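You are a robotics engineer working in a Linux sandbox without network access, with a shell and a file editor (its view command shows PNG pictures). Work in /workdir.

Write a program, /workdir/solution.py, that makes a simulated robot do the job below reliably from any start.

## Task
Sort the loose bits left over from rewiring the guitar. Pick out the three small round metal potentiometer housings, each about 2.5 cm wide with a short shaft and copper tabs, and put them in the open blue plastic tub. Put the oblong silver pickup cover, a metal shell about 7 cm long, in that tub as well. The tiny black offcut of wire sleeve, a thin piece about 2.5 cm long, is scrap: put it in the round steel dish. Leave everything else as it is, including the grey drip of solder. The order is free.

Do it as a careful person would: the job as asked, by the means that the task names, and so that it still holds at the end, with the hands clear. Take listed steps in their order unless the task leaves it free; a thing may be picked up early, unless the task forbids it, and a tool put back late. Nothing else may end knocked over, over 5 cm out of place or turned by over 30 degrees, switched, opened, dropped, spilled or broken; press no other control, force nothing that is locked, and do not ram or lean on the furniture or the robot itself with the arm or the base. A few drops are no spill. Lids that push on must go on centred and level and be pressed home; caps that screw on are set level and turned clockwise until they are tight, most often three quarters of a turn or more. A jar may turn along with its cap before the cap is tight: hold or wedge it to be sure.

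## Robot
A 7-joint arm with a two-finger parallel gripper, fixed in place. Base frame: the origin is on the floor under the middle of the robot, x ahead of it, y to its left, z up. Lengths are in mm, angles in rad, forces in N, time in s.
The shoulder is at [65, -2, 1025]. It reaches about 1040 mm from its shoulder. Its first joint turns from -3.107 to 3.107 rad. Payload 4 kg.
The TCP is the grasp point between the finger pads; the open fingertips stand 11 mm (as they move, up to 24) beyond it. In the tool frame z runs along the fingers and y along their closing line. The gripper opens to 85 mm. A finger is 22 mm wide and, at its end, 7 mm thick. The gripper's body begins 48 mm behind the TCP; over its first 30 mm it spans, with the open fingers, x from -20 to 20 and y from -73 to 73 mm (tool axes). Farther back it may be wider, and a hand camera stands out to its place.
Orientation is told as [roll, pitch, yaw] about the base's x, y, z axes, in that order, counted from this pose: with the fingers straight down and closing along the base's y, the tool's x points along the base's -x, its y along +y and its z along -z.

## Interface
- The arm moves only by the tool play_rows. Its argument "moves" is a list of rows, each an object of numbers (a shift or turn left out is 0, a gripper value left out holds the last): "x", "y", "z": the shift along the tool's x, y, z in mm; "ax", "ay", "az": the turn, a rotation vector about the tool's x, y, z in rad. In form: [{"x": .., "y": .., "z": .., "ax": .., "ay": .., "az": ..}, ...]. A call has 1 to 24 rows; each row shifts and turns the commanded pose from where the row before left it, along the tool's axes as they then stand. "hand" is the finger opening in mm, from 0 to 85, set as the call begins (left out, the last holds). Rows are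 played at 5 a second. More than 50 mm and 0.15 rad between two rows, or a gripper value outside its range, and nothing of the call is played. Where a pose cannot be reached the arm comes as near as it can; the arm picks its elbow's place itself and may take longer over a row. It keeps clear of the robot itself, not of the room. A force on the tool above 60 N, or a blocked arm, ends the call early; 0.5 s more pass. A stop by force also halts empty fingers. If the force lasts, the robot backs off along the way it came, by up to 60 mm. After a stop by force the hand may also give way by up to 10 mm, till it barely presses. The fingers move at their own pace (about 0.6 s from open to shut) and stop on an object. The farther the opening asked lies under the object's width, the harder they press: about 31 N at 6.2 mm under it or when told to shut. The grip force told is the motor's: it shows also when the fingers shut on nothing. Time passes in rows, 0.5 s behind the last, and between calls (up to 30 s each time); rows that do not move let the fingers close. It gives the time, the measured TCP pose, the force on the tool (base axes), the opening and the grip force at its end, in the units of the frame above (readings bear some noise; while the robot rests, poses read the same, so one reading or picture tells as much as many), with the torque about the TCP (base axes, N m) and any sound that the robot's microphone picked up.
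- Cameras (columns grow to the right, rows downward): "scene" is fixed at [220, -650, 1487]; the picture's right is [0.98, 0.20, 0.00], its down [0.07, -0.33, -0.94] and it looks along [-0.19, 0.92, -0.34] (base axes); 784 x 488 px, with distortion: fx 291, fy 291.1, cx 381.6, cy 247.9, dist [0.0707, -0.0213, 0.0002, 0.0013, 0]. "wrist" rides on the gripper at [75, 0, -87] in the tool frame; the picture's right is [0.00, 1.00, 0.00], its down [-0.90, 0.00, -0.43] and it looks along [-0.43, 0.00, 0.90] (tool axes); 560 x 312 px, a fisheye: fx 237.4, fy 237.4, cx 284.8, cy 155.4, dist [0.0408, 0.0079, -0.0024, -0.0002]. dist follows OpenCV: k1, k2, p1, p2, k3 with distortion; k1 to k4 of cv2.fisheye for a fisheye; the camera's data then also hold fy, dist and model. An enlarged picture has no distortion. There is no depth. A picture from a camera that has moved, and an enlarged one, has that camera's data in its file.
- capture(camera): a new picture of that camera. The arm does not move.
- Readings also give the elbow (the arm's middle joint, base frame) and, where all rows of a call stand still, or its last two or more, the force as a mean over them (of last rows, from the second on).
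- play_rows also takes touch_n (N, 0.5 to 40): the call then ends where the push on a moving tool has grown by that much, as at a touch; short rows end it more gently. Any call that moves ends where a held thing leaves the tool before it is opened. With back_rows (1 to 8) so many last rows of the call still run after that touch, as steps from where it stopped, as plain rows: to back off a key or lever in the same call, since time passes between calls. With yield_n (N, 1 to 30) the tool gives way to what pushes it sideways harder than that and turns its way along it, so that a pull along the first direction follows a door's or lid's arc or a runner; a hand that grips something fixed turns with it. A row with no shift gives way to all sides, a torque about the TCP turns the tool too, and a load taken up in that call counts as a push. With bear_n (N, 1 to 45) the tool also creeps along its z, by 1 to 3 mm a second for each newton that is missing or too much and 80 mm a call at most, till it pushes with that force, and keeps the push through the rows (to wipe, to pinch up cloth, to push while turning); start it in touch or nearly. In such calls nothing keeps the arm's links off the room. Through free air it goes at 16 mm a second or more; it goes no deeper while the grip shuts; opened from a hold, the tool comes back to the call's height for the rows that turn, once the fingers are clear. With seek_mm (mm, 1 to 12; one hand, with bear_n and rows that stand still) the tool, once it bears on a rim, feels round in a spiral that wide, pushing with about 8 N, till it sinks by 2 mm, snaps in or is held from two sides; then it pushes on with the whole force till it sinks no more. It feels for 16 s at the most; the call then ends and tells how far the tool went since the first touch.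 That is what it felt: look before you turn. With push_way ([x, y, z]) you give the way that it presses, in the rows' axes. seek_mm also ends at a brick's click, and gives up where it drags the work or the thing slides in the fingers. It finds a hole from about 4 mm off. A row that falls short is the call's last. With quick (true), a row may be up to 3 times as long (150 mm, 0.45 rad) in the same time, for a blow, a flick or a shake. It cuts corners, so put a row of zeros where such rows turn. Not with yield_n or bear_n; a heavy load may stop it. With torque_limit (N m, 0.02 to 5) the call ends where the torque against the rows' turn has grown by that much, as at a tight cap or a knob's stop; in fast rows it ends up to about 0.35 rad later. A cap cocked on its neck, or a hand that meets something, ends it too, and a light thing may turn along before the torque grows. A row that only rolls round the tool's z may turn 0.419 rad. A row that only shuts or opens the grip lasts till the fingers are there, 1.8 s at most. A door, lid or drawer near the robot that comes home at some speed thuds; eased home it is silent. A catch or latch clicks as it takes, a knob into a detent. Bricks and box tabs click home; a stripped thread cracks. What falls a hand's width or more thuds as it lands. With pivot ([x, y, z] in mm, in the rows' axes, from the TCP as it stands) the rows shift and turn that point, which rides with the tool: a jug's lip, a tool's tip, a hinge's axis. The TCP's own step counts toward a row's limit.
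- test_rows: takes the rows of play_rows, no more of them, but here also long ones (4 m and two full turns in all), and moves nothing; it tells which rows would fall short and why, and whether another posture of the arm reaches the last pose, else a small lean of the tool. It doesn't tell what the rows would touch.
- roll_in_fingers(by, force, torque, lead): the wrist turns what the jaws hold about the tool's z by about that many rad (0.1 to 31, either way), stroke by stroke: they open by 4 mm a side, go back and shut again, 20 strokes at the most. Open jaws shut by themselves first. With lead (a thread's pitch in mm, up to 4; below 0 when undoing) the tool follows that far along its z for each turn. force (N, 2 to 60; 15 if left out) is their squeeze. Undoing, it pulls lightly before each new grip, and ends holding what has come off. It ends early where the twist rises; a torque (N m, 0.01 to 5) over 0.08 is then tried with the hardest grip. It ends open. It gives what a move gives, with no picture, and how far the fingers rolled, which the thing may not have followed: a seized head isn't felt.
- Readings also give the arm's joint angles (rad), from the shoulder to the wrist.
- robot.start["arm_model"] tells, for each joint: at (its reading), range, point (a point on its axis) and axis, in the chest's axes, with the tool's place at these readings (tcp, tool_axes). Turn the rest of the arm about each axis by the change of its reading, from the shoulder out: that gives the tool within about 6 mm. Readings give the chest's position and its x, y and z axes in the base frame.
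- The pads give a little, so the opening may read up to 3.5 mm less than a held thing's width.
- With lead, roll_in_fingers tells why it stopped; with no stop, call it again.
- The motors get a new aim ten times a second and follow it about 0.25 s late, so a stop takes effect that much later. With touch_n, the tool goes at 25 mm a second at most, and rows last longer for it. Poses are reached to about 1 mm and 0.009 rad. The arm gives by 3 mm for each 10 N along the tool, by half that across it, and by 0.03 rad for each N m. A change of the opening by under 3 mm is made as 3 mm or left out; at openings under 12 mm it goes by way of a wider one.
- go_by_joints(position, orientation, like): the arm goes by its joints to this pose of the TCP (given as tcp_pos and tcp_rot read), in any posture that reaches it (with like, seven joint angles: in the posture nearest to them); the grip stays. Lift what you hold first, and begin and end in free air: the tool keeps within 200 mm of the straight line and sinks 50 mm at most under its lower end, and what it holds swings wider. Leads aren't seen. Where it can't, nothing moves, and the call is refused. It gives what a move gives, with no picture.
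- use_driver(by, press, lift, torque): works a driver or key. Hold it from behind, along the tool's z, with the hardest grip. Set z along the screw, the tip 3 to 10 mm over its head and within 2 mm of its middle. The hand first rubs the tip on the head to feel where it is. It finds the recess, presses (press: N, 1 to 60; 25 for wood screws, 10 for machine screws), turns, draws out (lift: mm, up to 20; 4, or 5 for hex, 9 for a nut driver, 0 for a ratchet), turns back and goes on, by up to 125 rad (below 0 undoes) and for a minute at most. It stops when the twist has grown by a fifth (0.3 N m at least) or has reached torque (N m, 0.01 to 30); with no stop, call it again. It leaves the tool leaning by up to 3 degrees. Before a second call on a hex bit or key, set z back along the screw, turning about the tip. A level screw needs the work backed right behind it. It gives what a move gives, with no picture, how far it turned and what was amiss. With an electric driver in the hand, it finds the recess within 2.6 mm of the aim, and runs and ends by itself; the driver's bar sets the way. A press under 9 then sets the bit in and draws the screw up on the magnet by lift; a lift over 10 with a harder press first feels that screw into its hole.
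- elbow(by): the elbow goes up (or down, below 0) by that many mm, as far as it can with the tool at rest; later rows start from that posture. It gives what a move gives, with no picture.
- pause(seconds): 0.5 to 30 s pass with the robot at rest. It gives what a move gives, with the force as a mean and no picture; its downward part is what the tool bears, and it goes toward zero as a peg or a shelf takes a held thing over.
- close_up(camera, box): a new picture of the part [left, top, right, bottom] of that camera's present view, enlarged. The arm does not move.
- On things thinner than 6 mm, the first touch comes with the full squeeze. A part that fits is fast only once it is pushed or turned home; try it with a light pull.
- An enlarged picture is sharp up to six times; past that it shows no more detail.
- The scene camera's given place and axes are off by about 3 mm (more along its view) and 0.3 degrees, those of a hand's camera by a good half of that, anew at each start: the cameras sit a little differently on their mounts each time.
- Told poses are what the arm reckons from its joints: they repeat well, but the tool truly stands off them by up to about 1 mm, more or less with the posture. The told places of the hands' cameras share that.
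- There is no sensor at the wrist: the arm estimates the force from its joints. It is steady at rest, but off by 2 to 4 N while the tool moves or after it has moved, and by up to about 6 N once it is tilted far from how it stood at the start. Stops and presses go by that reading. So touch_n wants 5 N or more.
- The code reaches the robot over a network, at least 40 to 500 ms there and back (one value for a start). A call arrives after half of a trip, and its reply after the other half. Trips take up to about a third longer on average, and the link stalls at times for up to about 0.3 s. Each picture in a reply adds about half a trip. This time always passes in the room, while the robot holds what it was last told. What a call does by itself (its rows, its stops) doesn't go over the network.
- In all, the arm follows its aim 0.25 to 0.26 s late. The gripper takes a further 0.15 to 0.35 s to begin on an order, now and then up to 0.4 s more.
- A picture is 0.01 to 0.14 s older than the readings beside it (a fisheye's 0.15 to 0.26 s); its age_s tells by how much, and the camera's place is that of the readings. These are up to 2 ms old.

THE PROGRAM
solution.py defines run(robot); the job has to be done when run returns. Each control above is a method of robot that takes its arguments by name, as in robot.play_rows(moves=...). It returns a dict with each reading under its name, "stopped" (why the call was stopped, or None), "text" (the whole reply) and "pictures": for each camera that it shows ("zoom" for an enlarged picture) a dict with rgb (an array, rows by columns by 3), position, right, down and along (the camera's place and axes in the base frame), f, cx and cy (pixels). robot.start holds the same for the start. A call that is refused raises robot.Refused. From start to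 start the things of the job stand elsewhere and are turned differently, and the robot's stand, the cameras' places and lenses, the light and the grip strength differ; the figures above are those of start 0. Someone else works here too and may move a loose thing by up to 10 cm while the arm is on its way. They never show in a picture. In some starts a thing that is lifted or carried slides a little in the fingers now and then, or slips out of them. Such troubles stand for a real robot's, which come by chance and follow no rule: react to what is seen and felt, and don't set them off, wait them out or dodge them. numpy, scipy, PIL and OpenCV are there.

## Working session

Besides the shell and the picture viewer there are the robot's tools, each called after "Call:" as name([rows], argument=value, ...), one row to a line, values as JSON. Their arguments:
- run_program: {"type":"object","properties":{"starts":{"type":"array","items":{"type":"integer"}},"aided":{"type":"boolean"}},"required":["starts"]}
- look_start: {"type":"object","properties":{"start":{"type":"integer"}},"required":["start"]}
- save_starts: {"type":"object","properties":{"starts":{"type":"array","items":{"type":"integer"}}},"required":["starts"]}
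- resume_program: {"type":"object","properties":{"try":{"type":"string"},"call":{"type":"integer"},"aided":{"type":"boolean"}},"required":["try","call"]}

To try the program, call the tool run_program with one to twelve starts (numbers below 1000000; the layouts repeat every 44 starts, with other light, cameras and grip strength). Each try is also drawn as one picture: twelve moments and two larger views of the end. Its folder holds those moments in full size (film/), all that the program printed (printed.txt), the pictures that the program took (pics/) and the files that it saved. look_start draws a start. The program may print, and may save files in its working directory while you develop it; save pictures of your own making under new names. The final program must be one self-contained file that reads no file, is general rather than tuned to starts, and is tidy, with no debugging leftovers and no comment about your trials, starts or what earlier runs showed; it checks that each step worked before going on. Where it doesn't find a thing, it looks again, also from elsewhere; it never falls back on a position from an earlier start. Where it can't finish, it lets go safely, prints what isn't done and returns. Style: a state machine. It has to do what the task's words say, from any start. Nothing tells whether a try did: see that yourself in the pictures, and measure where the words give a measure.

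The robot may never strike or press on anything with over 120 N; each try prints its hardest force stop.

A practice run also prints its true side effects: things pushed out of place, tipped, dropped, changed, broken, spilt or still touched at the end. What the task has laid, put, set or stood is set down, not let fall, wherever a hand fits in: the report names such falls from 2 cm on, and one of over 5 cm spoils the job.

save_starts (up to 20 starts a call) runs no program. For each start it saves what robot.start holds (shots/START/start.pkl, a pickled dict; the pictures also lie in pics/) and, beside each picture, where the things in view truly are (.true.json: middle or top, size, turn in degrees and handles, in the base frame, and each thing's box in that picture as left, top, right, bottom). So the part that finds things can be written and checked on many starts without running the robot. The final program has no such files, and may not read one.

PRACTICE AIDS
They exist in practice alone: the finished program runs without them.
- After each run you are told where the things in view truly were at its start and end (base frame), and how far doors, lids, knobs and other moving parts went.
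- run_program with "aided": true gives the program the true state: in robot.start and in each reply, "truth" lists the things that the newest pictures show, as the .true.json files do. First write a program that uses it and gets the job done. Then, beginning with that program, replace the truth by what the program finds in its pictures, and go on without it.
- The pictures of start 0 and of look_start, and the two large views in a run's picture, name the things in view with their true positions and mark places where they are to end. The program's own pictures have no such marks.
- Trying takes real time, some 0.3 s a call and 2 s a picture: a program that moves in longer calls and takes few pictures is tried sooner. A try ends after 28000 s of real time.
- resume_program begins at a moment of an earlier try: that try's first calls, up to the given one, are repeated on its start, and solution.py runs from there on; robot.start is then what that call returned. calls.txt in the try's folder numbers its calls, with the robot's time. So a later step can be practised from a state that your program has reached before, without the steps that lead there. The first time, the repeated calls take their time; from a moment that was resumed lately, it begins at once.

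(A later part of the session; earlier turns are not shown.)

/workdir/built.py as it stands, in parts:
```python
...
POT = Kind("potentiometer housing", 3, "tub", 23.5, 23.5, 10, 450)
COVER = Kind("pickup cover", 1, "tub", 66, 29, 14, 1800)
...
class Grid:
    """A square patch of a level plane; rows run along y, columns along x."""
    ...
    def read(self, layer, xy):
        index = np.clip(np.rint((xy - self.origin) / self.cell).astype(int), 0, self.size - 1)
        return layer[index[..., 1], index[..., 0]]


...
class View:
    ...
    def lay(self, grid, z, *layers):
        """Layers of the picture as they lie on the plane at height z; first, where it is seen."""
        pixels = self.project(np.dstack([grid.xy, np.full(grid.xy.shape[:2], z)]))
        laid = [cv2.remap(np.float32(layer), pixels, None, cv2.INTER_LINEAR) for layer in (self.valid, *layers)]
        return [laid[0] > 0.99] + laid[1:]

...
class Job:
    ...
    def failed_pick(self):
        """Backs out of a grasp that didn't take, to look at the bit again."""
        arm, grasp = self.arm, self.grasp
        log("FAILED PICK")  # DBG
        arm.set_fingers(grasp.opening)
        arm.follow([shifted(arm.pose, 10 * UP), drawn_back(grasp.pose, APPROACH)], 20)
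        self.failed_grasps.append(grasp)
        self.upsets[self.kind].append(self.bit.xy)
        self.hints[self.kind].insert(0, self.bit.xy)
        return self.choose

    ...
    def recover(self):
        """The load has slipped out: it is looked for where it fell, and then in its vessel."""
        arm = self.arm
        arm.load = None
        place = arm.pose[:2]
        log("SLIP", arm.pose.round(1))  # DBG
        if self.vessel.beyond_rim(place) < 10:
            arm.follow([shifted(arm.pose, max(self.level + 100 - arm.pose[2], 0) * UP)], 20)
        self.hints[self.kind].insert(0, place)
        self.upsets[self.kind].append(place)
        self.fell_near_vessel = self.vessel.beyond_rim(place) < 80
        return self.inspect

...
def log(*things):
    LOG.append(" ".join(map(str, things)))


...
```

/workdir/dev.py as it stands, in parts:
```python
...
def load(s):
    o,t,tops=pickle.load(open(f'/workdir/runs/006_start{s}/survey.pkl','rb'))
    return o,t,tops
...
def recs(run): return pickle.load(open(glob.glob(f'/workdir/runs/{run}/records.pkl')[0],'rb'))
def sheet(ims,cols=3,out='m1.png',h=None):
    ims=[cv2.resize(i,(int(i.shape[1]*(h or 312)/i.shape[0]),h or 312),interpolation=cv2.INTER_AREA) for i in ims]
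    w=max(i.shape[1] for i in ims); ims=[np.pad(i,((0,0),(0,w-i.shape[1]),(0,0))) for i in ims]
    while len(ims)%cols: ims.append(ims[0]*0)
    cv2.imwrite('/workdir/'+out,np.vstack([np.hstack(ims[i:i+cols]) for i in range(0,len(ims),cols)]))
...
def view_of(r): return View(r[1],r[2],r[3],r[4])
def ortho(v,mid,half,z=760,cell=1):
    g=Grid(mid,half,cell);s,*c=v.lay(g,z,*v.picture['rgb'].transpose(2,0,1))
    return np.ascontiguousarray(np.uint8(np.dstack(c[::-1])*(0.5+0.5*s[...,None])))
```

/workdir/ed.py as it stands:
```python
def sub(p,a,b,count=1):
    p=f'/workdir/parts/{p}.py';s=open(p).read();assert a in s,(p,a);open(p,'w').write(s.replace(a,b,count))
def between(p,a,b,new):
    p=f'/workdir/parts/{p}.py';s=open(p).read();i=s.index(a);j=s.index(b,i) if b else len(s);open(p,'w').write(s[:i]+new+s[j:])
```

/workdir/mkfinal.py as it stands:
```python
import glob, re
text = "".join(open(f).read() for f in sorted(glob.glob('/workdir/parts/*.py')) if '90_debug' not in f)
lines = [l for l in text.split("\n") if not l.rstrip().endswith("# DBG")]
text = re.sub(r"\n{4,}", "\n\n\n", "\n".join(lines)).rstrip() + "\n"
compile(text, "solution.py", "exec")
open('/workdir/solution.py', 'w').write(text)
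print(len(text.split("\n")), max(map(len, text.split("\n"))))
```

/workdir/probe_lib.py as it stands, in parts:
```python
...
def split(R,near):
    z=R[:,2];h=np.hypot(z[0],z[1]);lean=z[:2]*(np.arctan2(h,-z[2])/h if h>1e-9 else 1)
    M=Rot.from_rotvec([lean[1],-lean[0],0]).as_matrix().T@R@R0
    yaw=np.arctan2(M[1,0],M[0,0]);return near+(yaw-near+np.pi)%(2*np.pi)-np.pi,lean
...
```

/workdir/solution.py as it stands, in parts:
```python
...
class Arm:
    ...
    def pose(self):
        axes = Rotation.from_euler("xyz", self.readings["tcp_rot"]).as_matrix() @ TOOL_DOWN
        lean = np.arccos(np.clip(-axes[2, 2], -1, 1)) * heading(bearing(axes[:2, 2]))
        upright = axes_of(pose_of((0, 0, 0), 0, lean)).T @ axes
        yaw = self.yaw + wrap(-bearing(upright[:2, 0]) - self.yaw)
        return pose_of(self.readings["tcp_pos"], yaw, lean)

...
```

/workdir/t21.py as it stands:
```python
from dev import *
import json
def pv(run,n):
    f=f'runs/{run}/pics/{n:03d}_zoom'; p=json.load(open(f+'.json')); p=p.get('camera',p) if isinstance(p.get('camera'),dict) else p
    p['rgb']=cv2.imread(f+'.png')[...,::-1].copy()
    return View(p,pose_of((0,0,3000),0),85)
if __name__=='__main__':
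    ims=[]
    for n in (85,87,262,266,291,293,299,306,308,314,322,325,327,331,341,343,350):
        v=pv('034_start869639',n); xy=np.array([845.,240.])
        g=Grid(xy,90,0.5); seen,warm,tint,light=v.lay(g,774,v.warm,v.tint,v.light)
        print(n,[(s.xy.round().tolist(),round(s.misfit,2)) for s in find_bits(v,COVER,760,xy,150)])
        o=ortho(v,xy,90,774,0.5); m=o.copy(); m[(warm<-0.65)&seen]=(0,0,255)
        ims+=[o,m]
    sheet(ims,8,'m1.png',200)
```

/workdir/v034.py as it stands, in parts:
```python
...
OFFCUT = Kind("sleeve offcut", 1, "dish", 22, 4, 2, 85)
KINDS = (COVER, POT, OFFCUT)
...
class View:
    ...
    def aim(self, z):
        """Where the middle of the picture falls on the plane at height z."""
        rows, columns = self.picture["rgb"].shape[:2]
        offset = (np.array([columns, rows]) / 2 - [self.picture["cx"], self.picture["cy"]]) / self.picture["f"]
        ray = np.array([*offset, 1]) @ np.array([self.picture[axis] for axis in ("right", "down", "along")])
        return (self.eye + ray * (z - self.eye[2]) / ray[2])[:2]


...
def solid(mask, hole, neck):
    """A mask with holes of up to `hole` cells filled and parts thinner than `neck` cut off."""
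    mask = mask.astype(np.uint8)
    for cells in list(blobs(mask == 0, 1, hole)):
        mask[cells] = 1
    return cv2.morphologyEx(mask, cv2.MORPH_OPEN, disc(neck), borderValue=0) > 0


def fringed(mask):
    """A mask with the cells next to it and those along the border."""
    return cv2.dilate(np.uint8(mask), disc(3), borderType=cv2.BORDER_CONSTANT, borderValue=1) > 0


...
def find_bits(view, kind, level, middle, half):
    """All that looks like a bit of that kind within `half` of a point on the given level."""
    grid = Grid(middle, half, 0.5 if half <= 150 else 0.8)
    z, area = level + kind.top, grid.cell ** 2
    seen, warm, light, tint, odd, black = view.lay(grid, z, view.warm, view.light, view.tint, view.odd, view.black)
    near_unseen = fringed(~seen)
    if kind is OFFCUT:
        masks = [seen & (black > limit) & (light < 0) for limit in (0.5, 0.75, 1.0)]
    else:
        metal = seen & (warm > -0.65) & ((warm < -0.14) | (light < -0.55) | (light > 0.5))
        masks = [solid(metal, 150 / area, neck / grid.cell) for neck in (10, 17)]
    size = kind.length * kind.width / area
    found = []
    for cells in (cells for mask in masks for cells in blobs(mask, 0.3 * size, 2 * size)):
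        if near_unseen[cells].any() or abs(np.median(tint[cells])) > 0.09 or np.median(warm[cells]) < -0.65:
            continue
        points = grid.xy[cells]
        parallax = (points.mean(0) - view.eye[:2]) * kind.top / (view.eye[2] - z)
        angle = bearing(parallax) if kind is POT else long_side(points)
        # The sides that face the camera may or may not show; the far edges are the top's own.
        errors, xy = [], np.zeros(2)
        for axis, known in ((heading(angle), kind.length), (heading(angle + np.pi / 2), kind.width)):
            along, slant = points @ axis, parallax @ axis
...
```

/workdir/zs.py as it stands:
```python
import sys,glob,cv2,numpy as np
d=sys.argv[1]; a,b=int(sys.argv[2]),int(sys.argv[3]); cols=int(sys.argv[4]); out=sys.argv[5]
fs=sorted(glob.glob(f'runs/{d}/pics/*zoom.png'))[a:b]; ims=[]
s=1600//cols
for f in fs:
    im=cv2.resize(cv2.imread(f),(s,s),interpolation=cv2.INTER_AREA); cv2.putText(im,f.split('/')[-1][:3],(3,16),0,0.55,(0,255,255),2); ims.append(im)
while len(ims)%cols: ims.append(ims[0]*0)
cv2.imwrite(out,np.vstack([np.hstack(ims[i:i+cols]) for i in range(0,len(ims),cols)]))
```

View /workdir/m1.png

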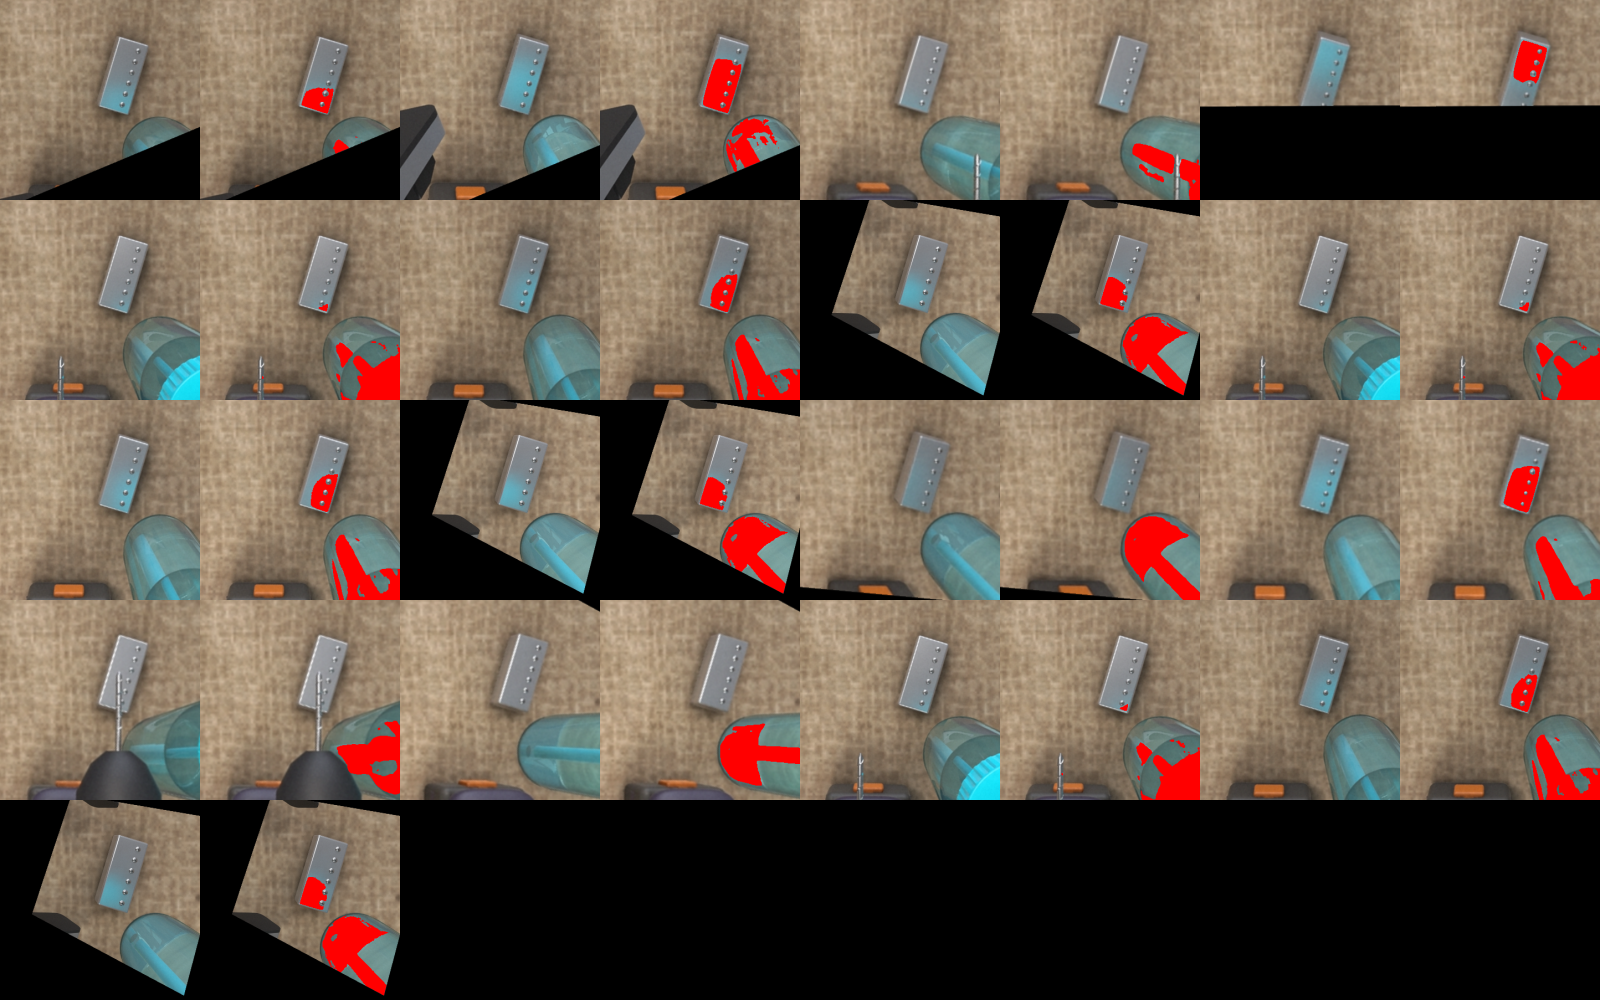

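```bash
cd /workdir && python3 - <<'E'
from ed import *
sub('30_find','''        metal = seen & (warm > -0.65) & ((warm < -0.14) | (light < -0.55) | (light > 0.5))
        masks = [solid(metal, 150 / area, neck / grid.cell) for neck in (10, 17)]
''','''        # A blue spot may belong to a thing beside the bit, or be that thing mirrored in the metal.
        metal = seen & ((warm < -0.14) | (light < -0.55) | (light > 0.5))
        masks = [solid(mask, 150 / area, neck / grid.cell) for mask in (metal & ~blue, metal) for neck in (10, 17)]
''')
sub('30_find','''    near_unseen = fringed(~seen)
    if kind is OFFCUT:''','''    near_unseen, blue = fringed(~seen), warm < -0.65
    grey = ~blue & (abs(tint) < 0.09)
    if kind is OFFCUT:''')
sub('30_find','''        if near_unseen[cells].any() or abs(np.median(tint[cells])) > 0.09 or np.median(warm[cells]) < -0.65:''','''        if near_unseen[cells].any() or grey[cells].mean() < (0.45 if kind is OFFCUT else 0.15):''')
E
python3 t21.py | sed 's/np.float64//g'; cat > t22.py <<'E'
from dev import *
import v034,sys
from multiprocessing import Pool
def job(d):
    try: R=pickle.load(open(d+'/records.pkl','rb'))
    except Exception: return d,0,[]
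    out=[];n=0
    for i,r in enumerate(R):
        if r[0] in('survey','inspect','approach','search') and r[1].get('model')!='fisheye':
            v=view_of(r); n+=1; half={'inspect':150,'approach':70}.get(r[0],300)
            for k,ko in zip(KINDS,v034.KINDS):
                new=find_bits(v,k,760,v.aim(760),half); old=v034.find_bits(v,ko,760,v.aim(760),half)
                for a,b,t in ((new,old,'+'),(old,new,'-')):
                    for s in a:
                        m=[u for u in b if np.linalg.norm(u.xy-s.xy)<10]
                        if s.misfit<1.2 and (not m or m[0].misfit>=1.2): out.append(f'{t}{k.name[:3]}#{i}{s.xy.round().astype(int).tolist()}m{s.misfit:.1f}')
                        elif t=='+' and m and s.misfit<1.2 and np.linalg.norm(m[0].xy-s.xy)>1.5: out.append(f'~{k.name[:3]}#{i} {np.linalg.norm(m[0].xy-s.xy):.1f}')
    return d,n,out
if __name__=='__main__':
    cv2.setNumThreads(1)
    ds=sorted(sum((glob.glob(f'runs/{r}_*') for r in ('014','016','017','027','031')),[]))
    with Pool(4) as p:
        res=p.map(job,ds)
    print(sum(n for _,n,_ in res),'views')
    for d,n,out in res:
        if out: print(d[5:],*out)
E
nproc; time python3 t22.py
```

```text
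85 [([867.0, 219.0], (0.04))]
87 [([867.0, 219.0], 0.01)]
262 [([867.0, 216.0], (0.06)), ([898.0, 314.0], (0.44)), ([913.0, 275.0], (1.27))]
266 []
291 [([867.0, 217.0], (0.16))]
293 [([867.0, 218.0], (0.0))]
299 [([866.0, 217.0], (0.0))]
306 [([867.0, 217.0], (0.13))]
308 [([867.0, 218.0], (0.0))]
314 [([866.0, 217.0], (0.0))]
322 [([868.0, 218.0], 0.0)]
325 [([868.0, 219.0], (0.05))]
327 [([867.0, 216.0], 0.0)]
331 [([867.0, 215.0], 0.01)]
341 [([867.0, 217.0], (0.12)), ([905.0, 275.0], (1.75))]
343 [([867.0, 218.0], (0.0))]
350 [([866.0, 217.0], (0.0))]
2
880 views
014_start10 +pic#11[848, 320]m1.2
014_start14 +pic#5[780, 245]m0.0 +pic#18[855, 319]m1.2
014_start20 +pic#11[906, 326]m0.8
014_start21 +pic#33[861, 373]m0.9
014_start22 +pic#11[902, 320]m0.5
014_start25 +pic#11[857, 324]m1.0 +pic#25[832, 354]m1.1 +pic#26[848, 367]m0.5
014_start26 +pic#11[909, 321]m0.7
014_start27 +pic#11[854, 374]m0.5
014_start7 +pic#11[849, 320]m1.1
016_start31 +pic#11[856, 320]m0.8
016_start33 +pic#53[859, 372]m0.8 +pic#59[859, 376]m1.1
016_start70 +pic#11[912, 319]m0.7
017_start190757 +pic#11[861, 268]m0.9
017_start239211 +pic#11[857, 370]m0.3
017_start240118 +pic#11[851, 318]m0.8
017_start2659 +pic#11[857, 263]m0.8
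017_start302072 +pic#11[849, 324]m0.9 +pic#49[852, 325]m0.5
017_start417188 +pic#11[897, 273]m0.7 +pic#18[905, 275]m0.6
017_start641436 +pic#11[850, 319]m1.2
017_start7757 +pic#11[896, 410]m0.7 +pic#39[909, 370]m1.1
027_start1001 +pic#11[856, 371]m1.0 +pic#47[860, 372]m0.7
027_start286845 +pic#11[855, 370]m0.8 +pic#47[852, 368]m1.1
027_start552611 +pic#11[901, 269]m0.6
031_start1001 +pic#11[856, 372]m1.1 +pic#25[855, 369]m1.1 +pic#54[860, 372]m0.7
031_start190757 +pic#11[861, 269]m0.9
031_start20 +pic#11[906, 326]m0.8
031_start3 +pic#5[781, 256]m0.0
031_start39 +pic#2[753, 278]m0.0 +pic#11[853, 323]m1.1
real	2m24.702s
user	4m14.888s
sys	0m18.871s
```

```bash
cd /workdir && cat > t23.py <<'E'
from dev import *
from t21 import pv
def feats(v,s,tag):
    g=Grid(s.xy,60,0.5); seen,warm,tint,light=v.lay(g,774,v.warm,v.tint,v.light)
    w,t,l=(g.read(a,s.outline) for a in (warm,tint,light))
    print(tag,s.xy.round(),f'm{s.misfit:.1f} grey {np.mean((w>-0.65)&(abs(t)<0.09)):.2f} tint',np.percentile(t,[10,50,90]).round(2),'warm',np.percentile(w,[10,50,90]).round(2),'light',np.median(l).round(2))
    o=ortho(v,s.xy,60,774,0.5); m=o.copy(); p=np.int32((s.outline-g.origin)*2); m[p[:,1],p[:,0]]=(0,0,255); ims.extend([o,m])
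ims=[]
for n in (85,87,293,299,325):
    v=pv('034_start869639',n)
    for s in find_bits(v,COVER,760,np.array([867,218.]),100)[:1]: feats(v,s,f'true {n}')
for run,i in (('014_start22',11),('014_start25',26),('014_start27',11),('017_start239211',11),('017_start302072',49),('017_start417188',18),('027_start1001',47),('027_start552611',11),('017_start7757',11),('016_start33',53),('014_start21',33)):
    r=recs(run)[i]; v=view_of(r)
    for s in find_bits(v,COVER,760,v.aim(760),300 if r[0]=='survey' else 150):
        if s.xy[0]>830 and s.xy[1]>260 and s.misfit<1.2: feats(v,s,'false')
sheet(ims,8,'m1.png',200)
E
python3 t23.py
```

```text
true 85 [867. 219.] m0.0 grey 0.78 tint [-0.03 -0.01  0.13] warm [-0.8  -0.41 -0.32] light 0.28
true 87 [867. 219.] m0.0 grey 0.46 tint [-0.02  0.1   0.2 ] warm [-0.95 -0.7  -0.33] light 0.36
true 293 [867. 218.] m0.0 grey 0.74 tint [-0.03  0.01  0.13] warm [-0.8  -0.48 -0.33] light 0.31
true 299 [866. 217.] m0.0 grey 0.75 tint [-0.03 -0.01  0.18] warm [-0.89 -0.41 -0.33] light 0.16
true 325 [868. 219.] m0.0 grey 0.56 tint [-0.02  0.05  0.16] warm [-0.86 -0.59 -0.3 ] light 0.24
false [902. 320.] m0.5 grey 0.24 tint [0.06 0.11 0.13] warm [-0.56 -0.49 -0.33] light -0.12
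false [848. 367.] m0.5 grey 0.29 tint [0.03 0.13 0.15] warm [-0.6  -0.54 -0.32] light -0.07
false [854. 374.] m0.5 grey 0.44 tint [0.05 0.1  0.12] warm [-0.61 -0.53 -0.32] light -0.08
false [857. 370.] m0.3 grey 0.46 tint [0.05 0.09 0.13] warm [-0.6  -0.51 -0.32] light -0.1
false [852. 325.] m0.5 grey 0.44 tint [0.04 0.1  0.14] warm [-0.6  -0.5  -0.29] light -0.14
false [905. 275.] m0.6 grey 0.49 tint [0.04 0.09 0.14] warm [-0.59 -0.5  -0.26] light -0.18
false [860. 372.] m0.7 grey 0.37 tint [0.07 0.1  0.13] warm [-0.57 -0.46 -0.29] light -0.04
false [901. 269.] m0.6 grey 0.38 tint [0.02 0.1  0.15] warm [-0.58 -0.46 -0.28] light -0.17
false [896. 410.] m0.7 grey 0.41 tint [0.03 0.1  0.14] warm [-0.58 -0.5  -0.27] light -0.01
false [859. 372.] m0.8 grey 0.35 tint [0.07 0.1  0.13] warm [-0.54 -0.46 -0.29] light -0.03
false [861. 373.] m0.9 grey 0.28 tint [0.04 0.11 0.14] warm [-0.56 -0.5  -0.32] light -0.09
```

View /workdir/m1.png

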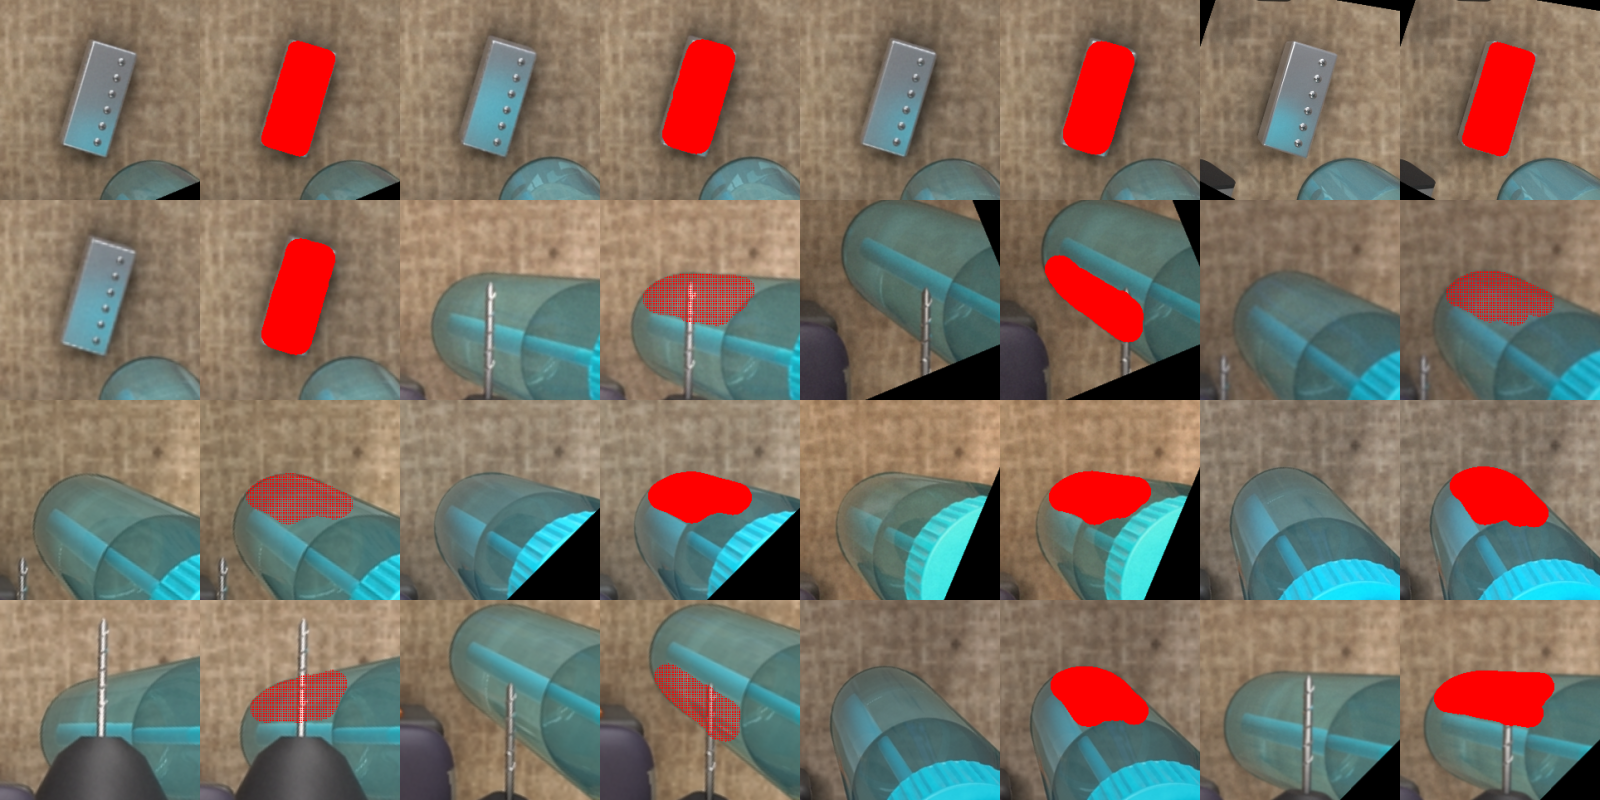

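```bash
cd /workdir && cat > t24.py <<'E'
from dev import *
from multiprocessing import Pool
def job(d):
    try: R=pickle.load(open(d+'/records.pkl','rb'))
    except Exception: return []
    out=[]
    for i,r in enumerate(R):
        if r[0] in('survey','inspect','approach','search') and r[1].get('model')!='fisheye':
            v=view_of(r); half={'inspect':150,'approach':70}.get(r[0],300)
            for k in (COVER,POT):
                for s in find_bits(v,k,760,v.aim(760),half):
                    g=Grid(s.xy,60,0.5); seen,warm,tint=v.lay(g,760+k.top,v.warm,v.tint)
                    w,t=(g.read(a,s.outline) for a in (warm,tint))
                    out.append((d[5:],i,k.name[:3],*s.xy,s.misfit,*[np.mean((w>-0.65)&(abs(t)<L)) for L in (0.04,0.05,0.06,0.09)]))
    return out
if __name__=='__main__':
    cv2.setNumThreads(1)
    ds=sorted(sum((glob.glob(f'runs/{r}_*') for r in ('014','016','017','027','031')),[]))
    with Pool(2) as p: res=sum(p.map(job,ds),[])
    pickle.dump(res,open('t24.pkl','wb'))
E
python3 t24.py; python3 - <<'E'
import pickle,numpy as np
r=pickle.load(open('/workdir/t24.pkl','rb'))
np.set_printoptions(precision=2,suppress=True)
for k in ('pic','pot'):
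    a=np.array([x[3:] for x in r if x[2]==k])
    good=a[a[:,2]<0.28]; print(k,'good',len(good),'min/1%/5%',*np.percentile(good[:,3:],[0,1,5],axis=0))
    b=a[(a[:,0]>828)&(a[:,1]>258)&(a[:,2]>0.28)]; print(k,'near bottle',len(b),'50/90/max',*np.percentile(b[:,3:],[50,90,100],axis=0))
    print([ (x[0],x[1],round(x[3]),round(x[4]),round(x[5],1),round(x[7],2)) for x in r if x[2]==k and x[3]>828 and x[4]>258 and x[5]>0.28 and x[7]>0.2][:14])
E
```

```text
pic good 256 min/1%/5% [0.27 0.38 0.53 0.6 ] [0.46 0.56 0.8  0.84] [0.85 0.94 0.98 1.  ]
pic near bottle 89 50/90/max [0.02 0.05 0.1  0.36] [0.12 0.15 0.22 0.48] [0.19 0.26 0.35 0.53]
[('017_start239211', 25, 835, 405, np.float64(1.7), np.float64(0.26)), ('017_start417188', 11, 897, 273, np.float64(0.7), np.float64(0.21)), ('027_start704897', 11, 847, 270, np.float64(1.8), np.float64(0.26))]
pot good 987 min/1%/5% [0.28 0.65 0.8  0.84] [0.42 0.85 0.93 0.96] [0.54 0.94 0.99 1.  ]
pot near bottle 2 50/90/max [0.88 0.92 0.95 0.97] [0.95 0.98 0.99 0.99] [0.97 1.   1.   1.  ]
[('017_start7757', 5, 830, 304, np.float32(1.2), np.float64(0.84)), ('017_start7757', 11, 830, 305, np.float64(0.3), np.float64(1.0))]
```

```bash
cd /workdir && python3 - <<'E'
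from ed import *
sub('30_find','''    grey = ~blue & (abs(tint) < 0.09)
    if kind is OFFCUT:
''','''    if kind is OFFCUT:
        grey, least_grey = ~blue & (abs(tint) < 0.09), 0.45
''')
sub('30_find','''        # A blue spot may belong''','''        grey, least_grey = ~blue & (abs(tint) < 0.04), 0.22
        # A blue spot may belong''')
sub('30_find','''< (0.45 if kind is OFFCUT else 0.15):''','''< least_grey:''')
E
python3 t21.py | sed 's/np.float64//g' | paste -sd' '; sed -i 's/Pool(4)/Pool(2)/' t22.py; python3 t22.py; sed -n '/^def find_bits/,/points = grid.xy/p' built.py
```

```text
85 [([867.0, 219.0], (0.04))] 87 [([867.0, 219.0], 0.01)] 262 [([867.0, 216.0], (0.06))] 266 [] 291 [([867.0, 217.0], (0.16))] 293 [([867.0, 218.0], (0.0))] 299 [([866.0, 217.0], (0.0))] 306 [([867.0, 217.0], (0.13))] 308 [([867.0, 218.0], (0.0))] 314 [([866.0, 217.0], (0.0))] 322 [([868.0, 218.0], 0.0)] 325 [([868.0, 219.0], (0.05))] 327 [([867.0, 216.0], 0.0)] 331 [([867.0, 215.0], 0.01)] 341 [([867.0, 217.0], (0.12))] 343 [([867.0, 218.0], (0.0))] 350 [([866.0, 217.0], (0.0))]
880 views
014_start14 +pic#5[780, 245]m0.0
014_start26 -pic#40[905, 320]m1.0
031_start3 +pic#5[781, 256]m0.0
031_start39 +pic#2[753, 278]m0.0
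def find_bits(view, kind, level, middle, half):
    """All that looks like a bit of that kind within `half` of a point on the given level."""
    grid = Grid(middle, half, 0.5 if half <= 150 else 0.8)
    z, area = level + kind.top, grid.cell ** 2
    seen, warm, light, tint, odd, black = view.lay(grid, z, view.warm, view.light, view.tint, view.odd, view.black)
    near_unseen, blue = fringed(~seen), warm < -0.65
    if kind is OFFCUT:
        grey, least_grey = ~blue & (abs(tint) < 0.09), 0.45
        masks = [seen & (black > limit) & (light < 0) for limit in (0.5, 0.75, 1.0)]
    else:
        grey, least_grey = ~blue & (abs(tint) < 0.04), 0.22
        # A blue spot may belong to a thing beside the bit, or be that thing mirrored in the metal.
        metal = seen & ((warm < -0.14) | (light < -0.55) | (light > 0.5))
        masks = [solid(mask, 150 / area, neck / grid.cell) for mask in (metal & ~blue, metal) for neck in (10, 17)]
    size = kind.length * kind.width / area
    found = []
    for cells in (cells for mask in masks for cells in blobs(mask, 0.3 * size, 2 * size)):
        if near_unseen[cells].any() or grey[cells].mean() < least_grey:
            continue
        points = grid.xy[cells]
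```

```bash
cd /workdir && python3 zs.py 034_start95276 6 34 10 a.png && python3 zs.py 034_start4960 6 31 10 b.png && python3 zs.py 034_start613219 6 31 10 c.png && python3 -c "
import cv2,numpy as np
cv2.imwrite('m2.png',np.vstack([cv2.imread(f) for f in ('a.png','b.png','c.png')]))"
```

```text
(no output)
```

View /workdir/m2.png

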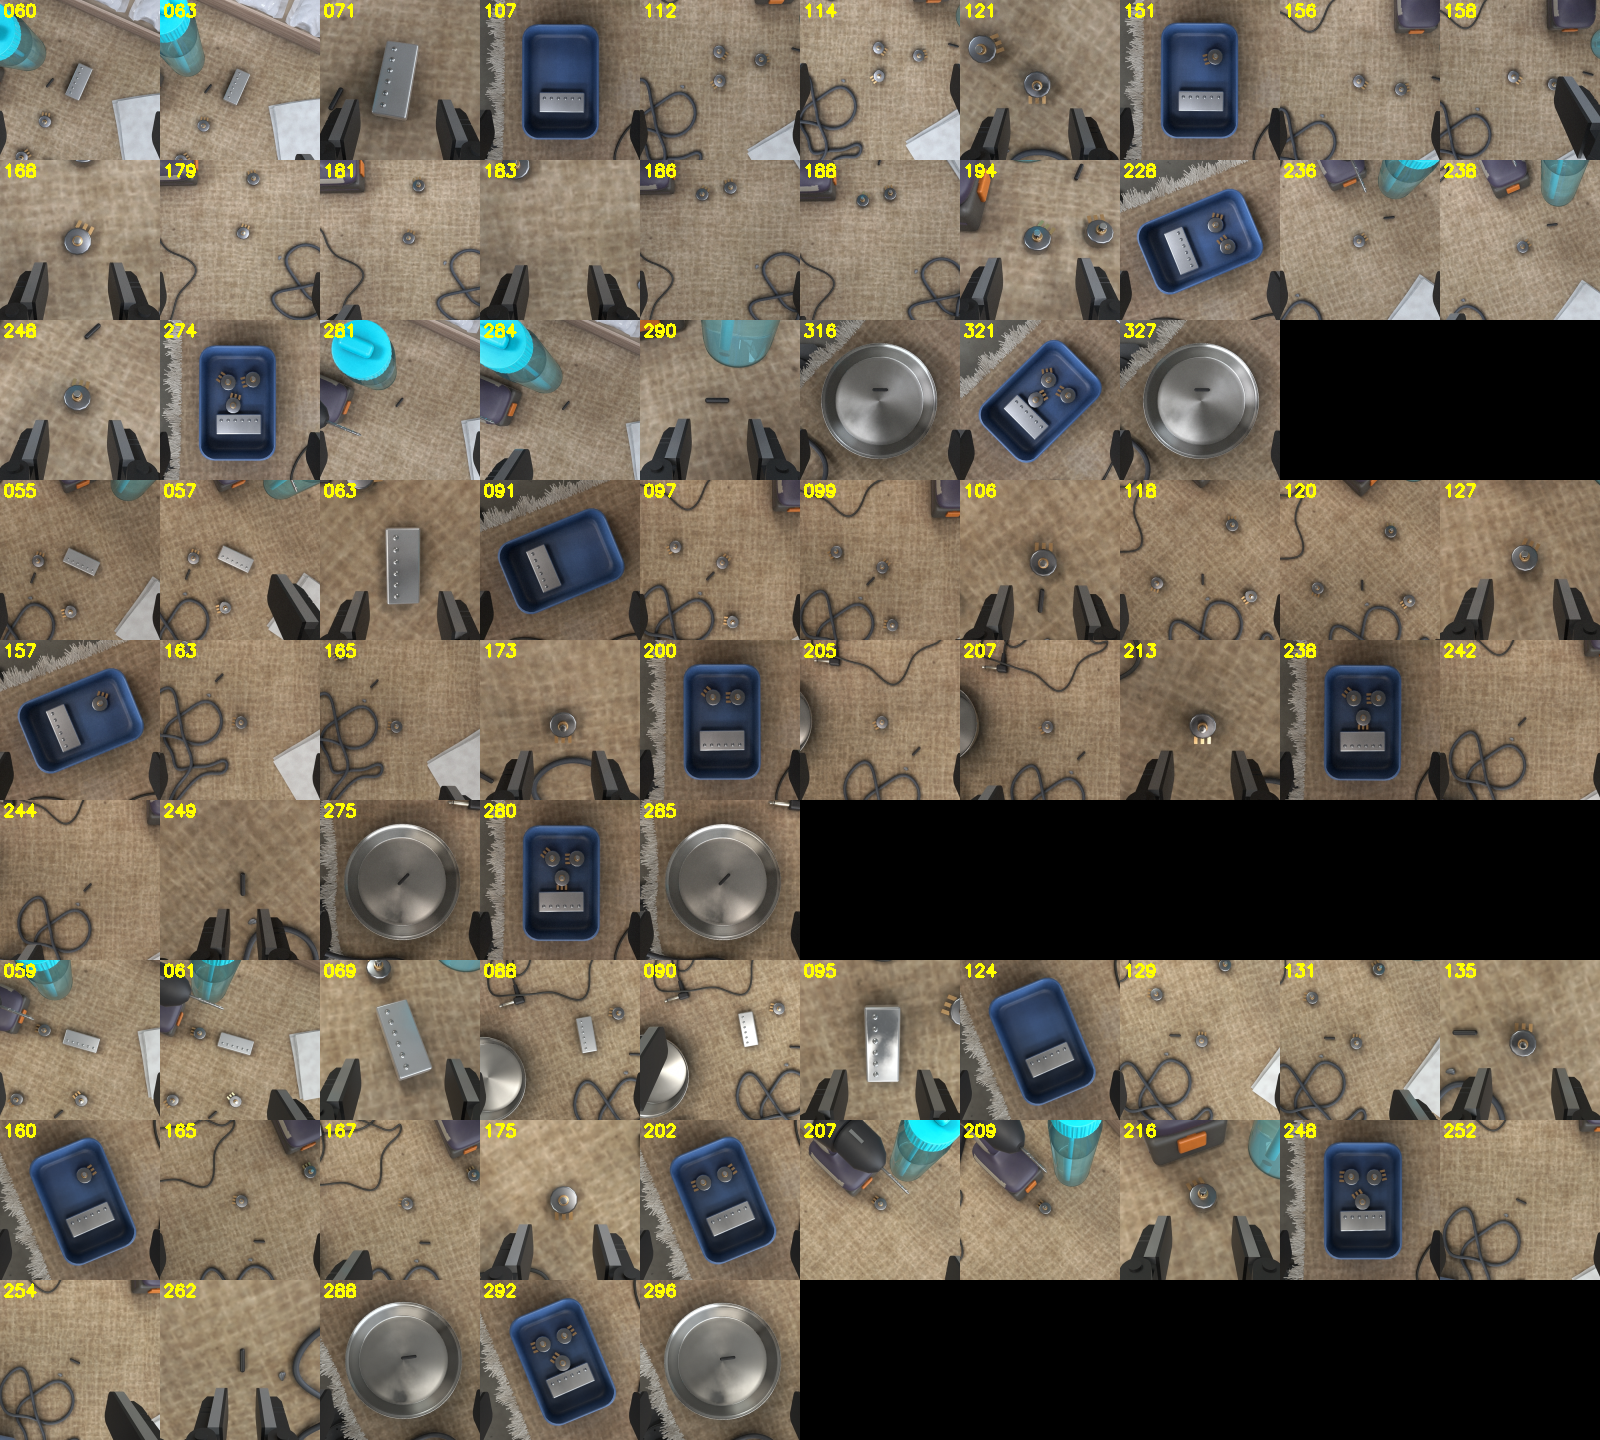

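```bash
cd /workdir && python3 - <<'E'
from ed import *
sub('60_job','''        log("FAILED PICK")  # DBG
''','''        log("FAILED PICK")  # DBG
        print(f"The fingers did not get the {self.kind.name}; looking again.")
''')
sub('60_job','''        log("SLIP", arm.pose.round(1))  # DBG
''','''        log("SLIP", arm.pose.round(1))  # DBG
        print(f"The {self.kind.name} slipped out of the fingers; looking for it.")
''')
import random,glob
tried={int(d.split('start')[1]) for d in glob.glob('runs/*_start*')}|{434564,859389,487278}
random.seed(20261226); lay=random.sample([k for k in range(44) if k not in (29,41)],18)
ns=[44*random.randrange(100,22000)+k for k in lay]; assert not set(ns)&tried; print(ns,lay)
E
python3 -c "import dev" && python3 mkfinal.py && cp solution.py v035.py
```

```text
[17874, 608659, 926931, 824491, 154870, 115261, 807844, 249581, 129586, 706576, 794334, 265887, 772170, 765362, 773863, 763032, 765006, 196798] [10, 7, 27, 19, 34, 25, 4, 13, 6, 24, 2, 39, 14, 26, 35, 28, 22, 30]
1409 118
```

```bash
cd /workdir && cmp solution.py v035.py && wc -l solution.py && python3 -m py_compile solution.py && echo ok
```

```text
1408 solution.py
ok
```

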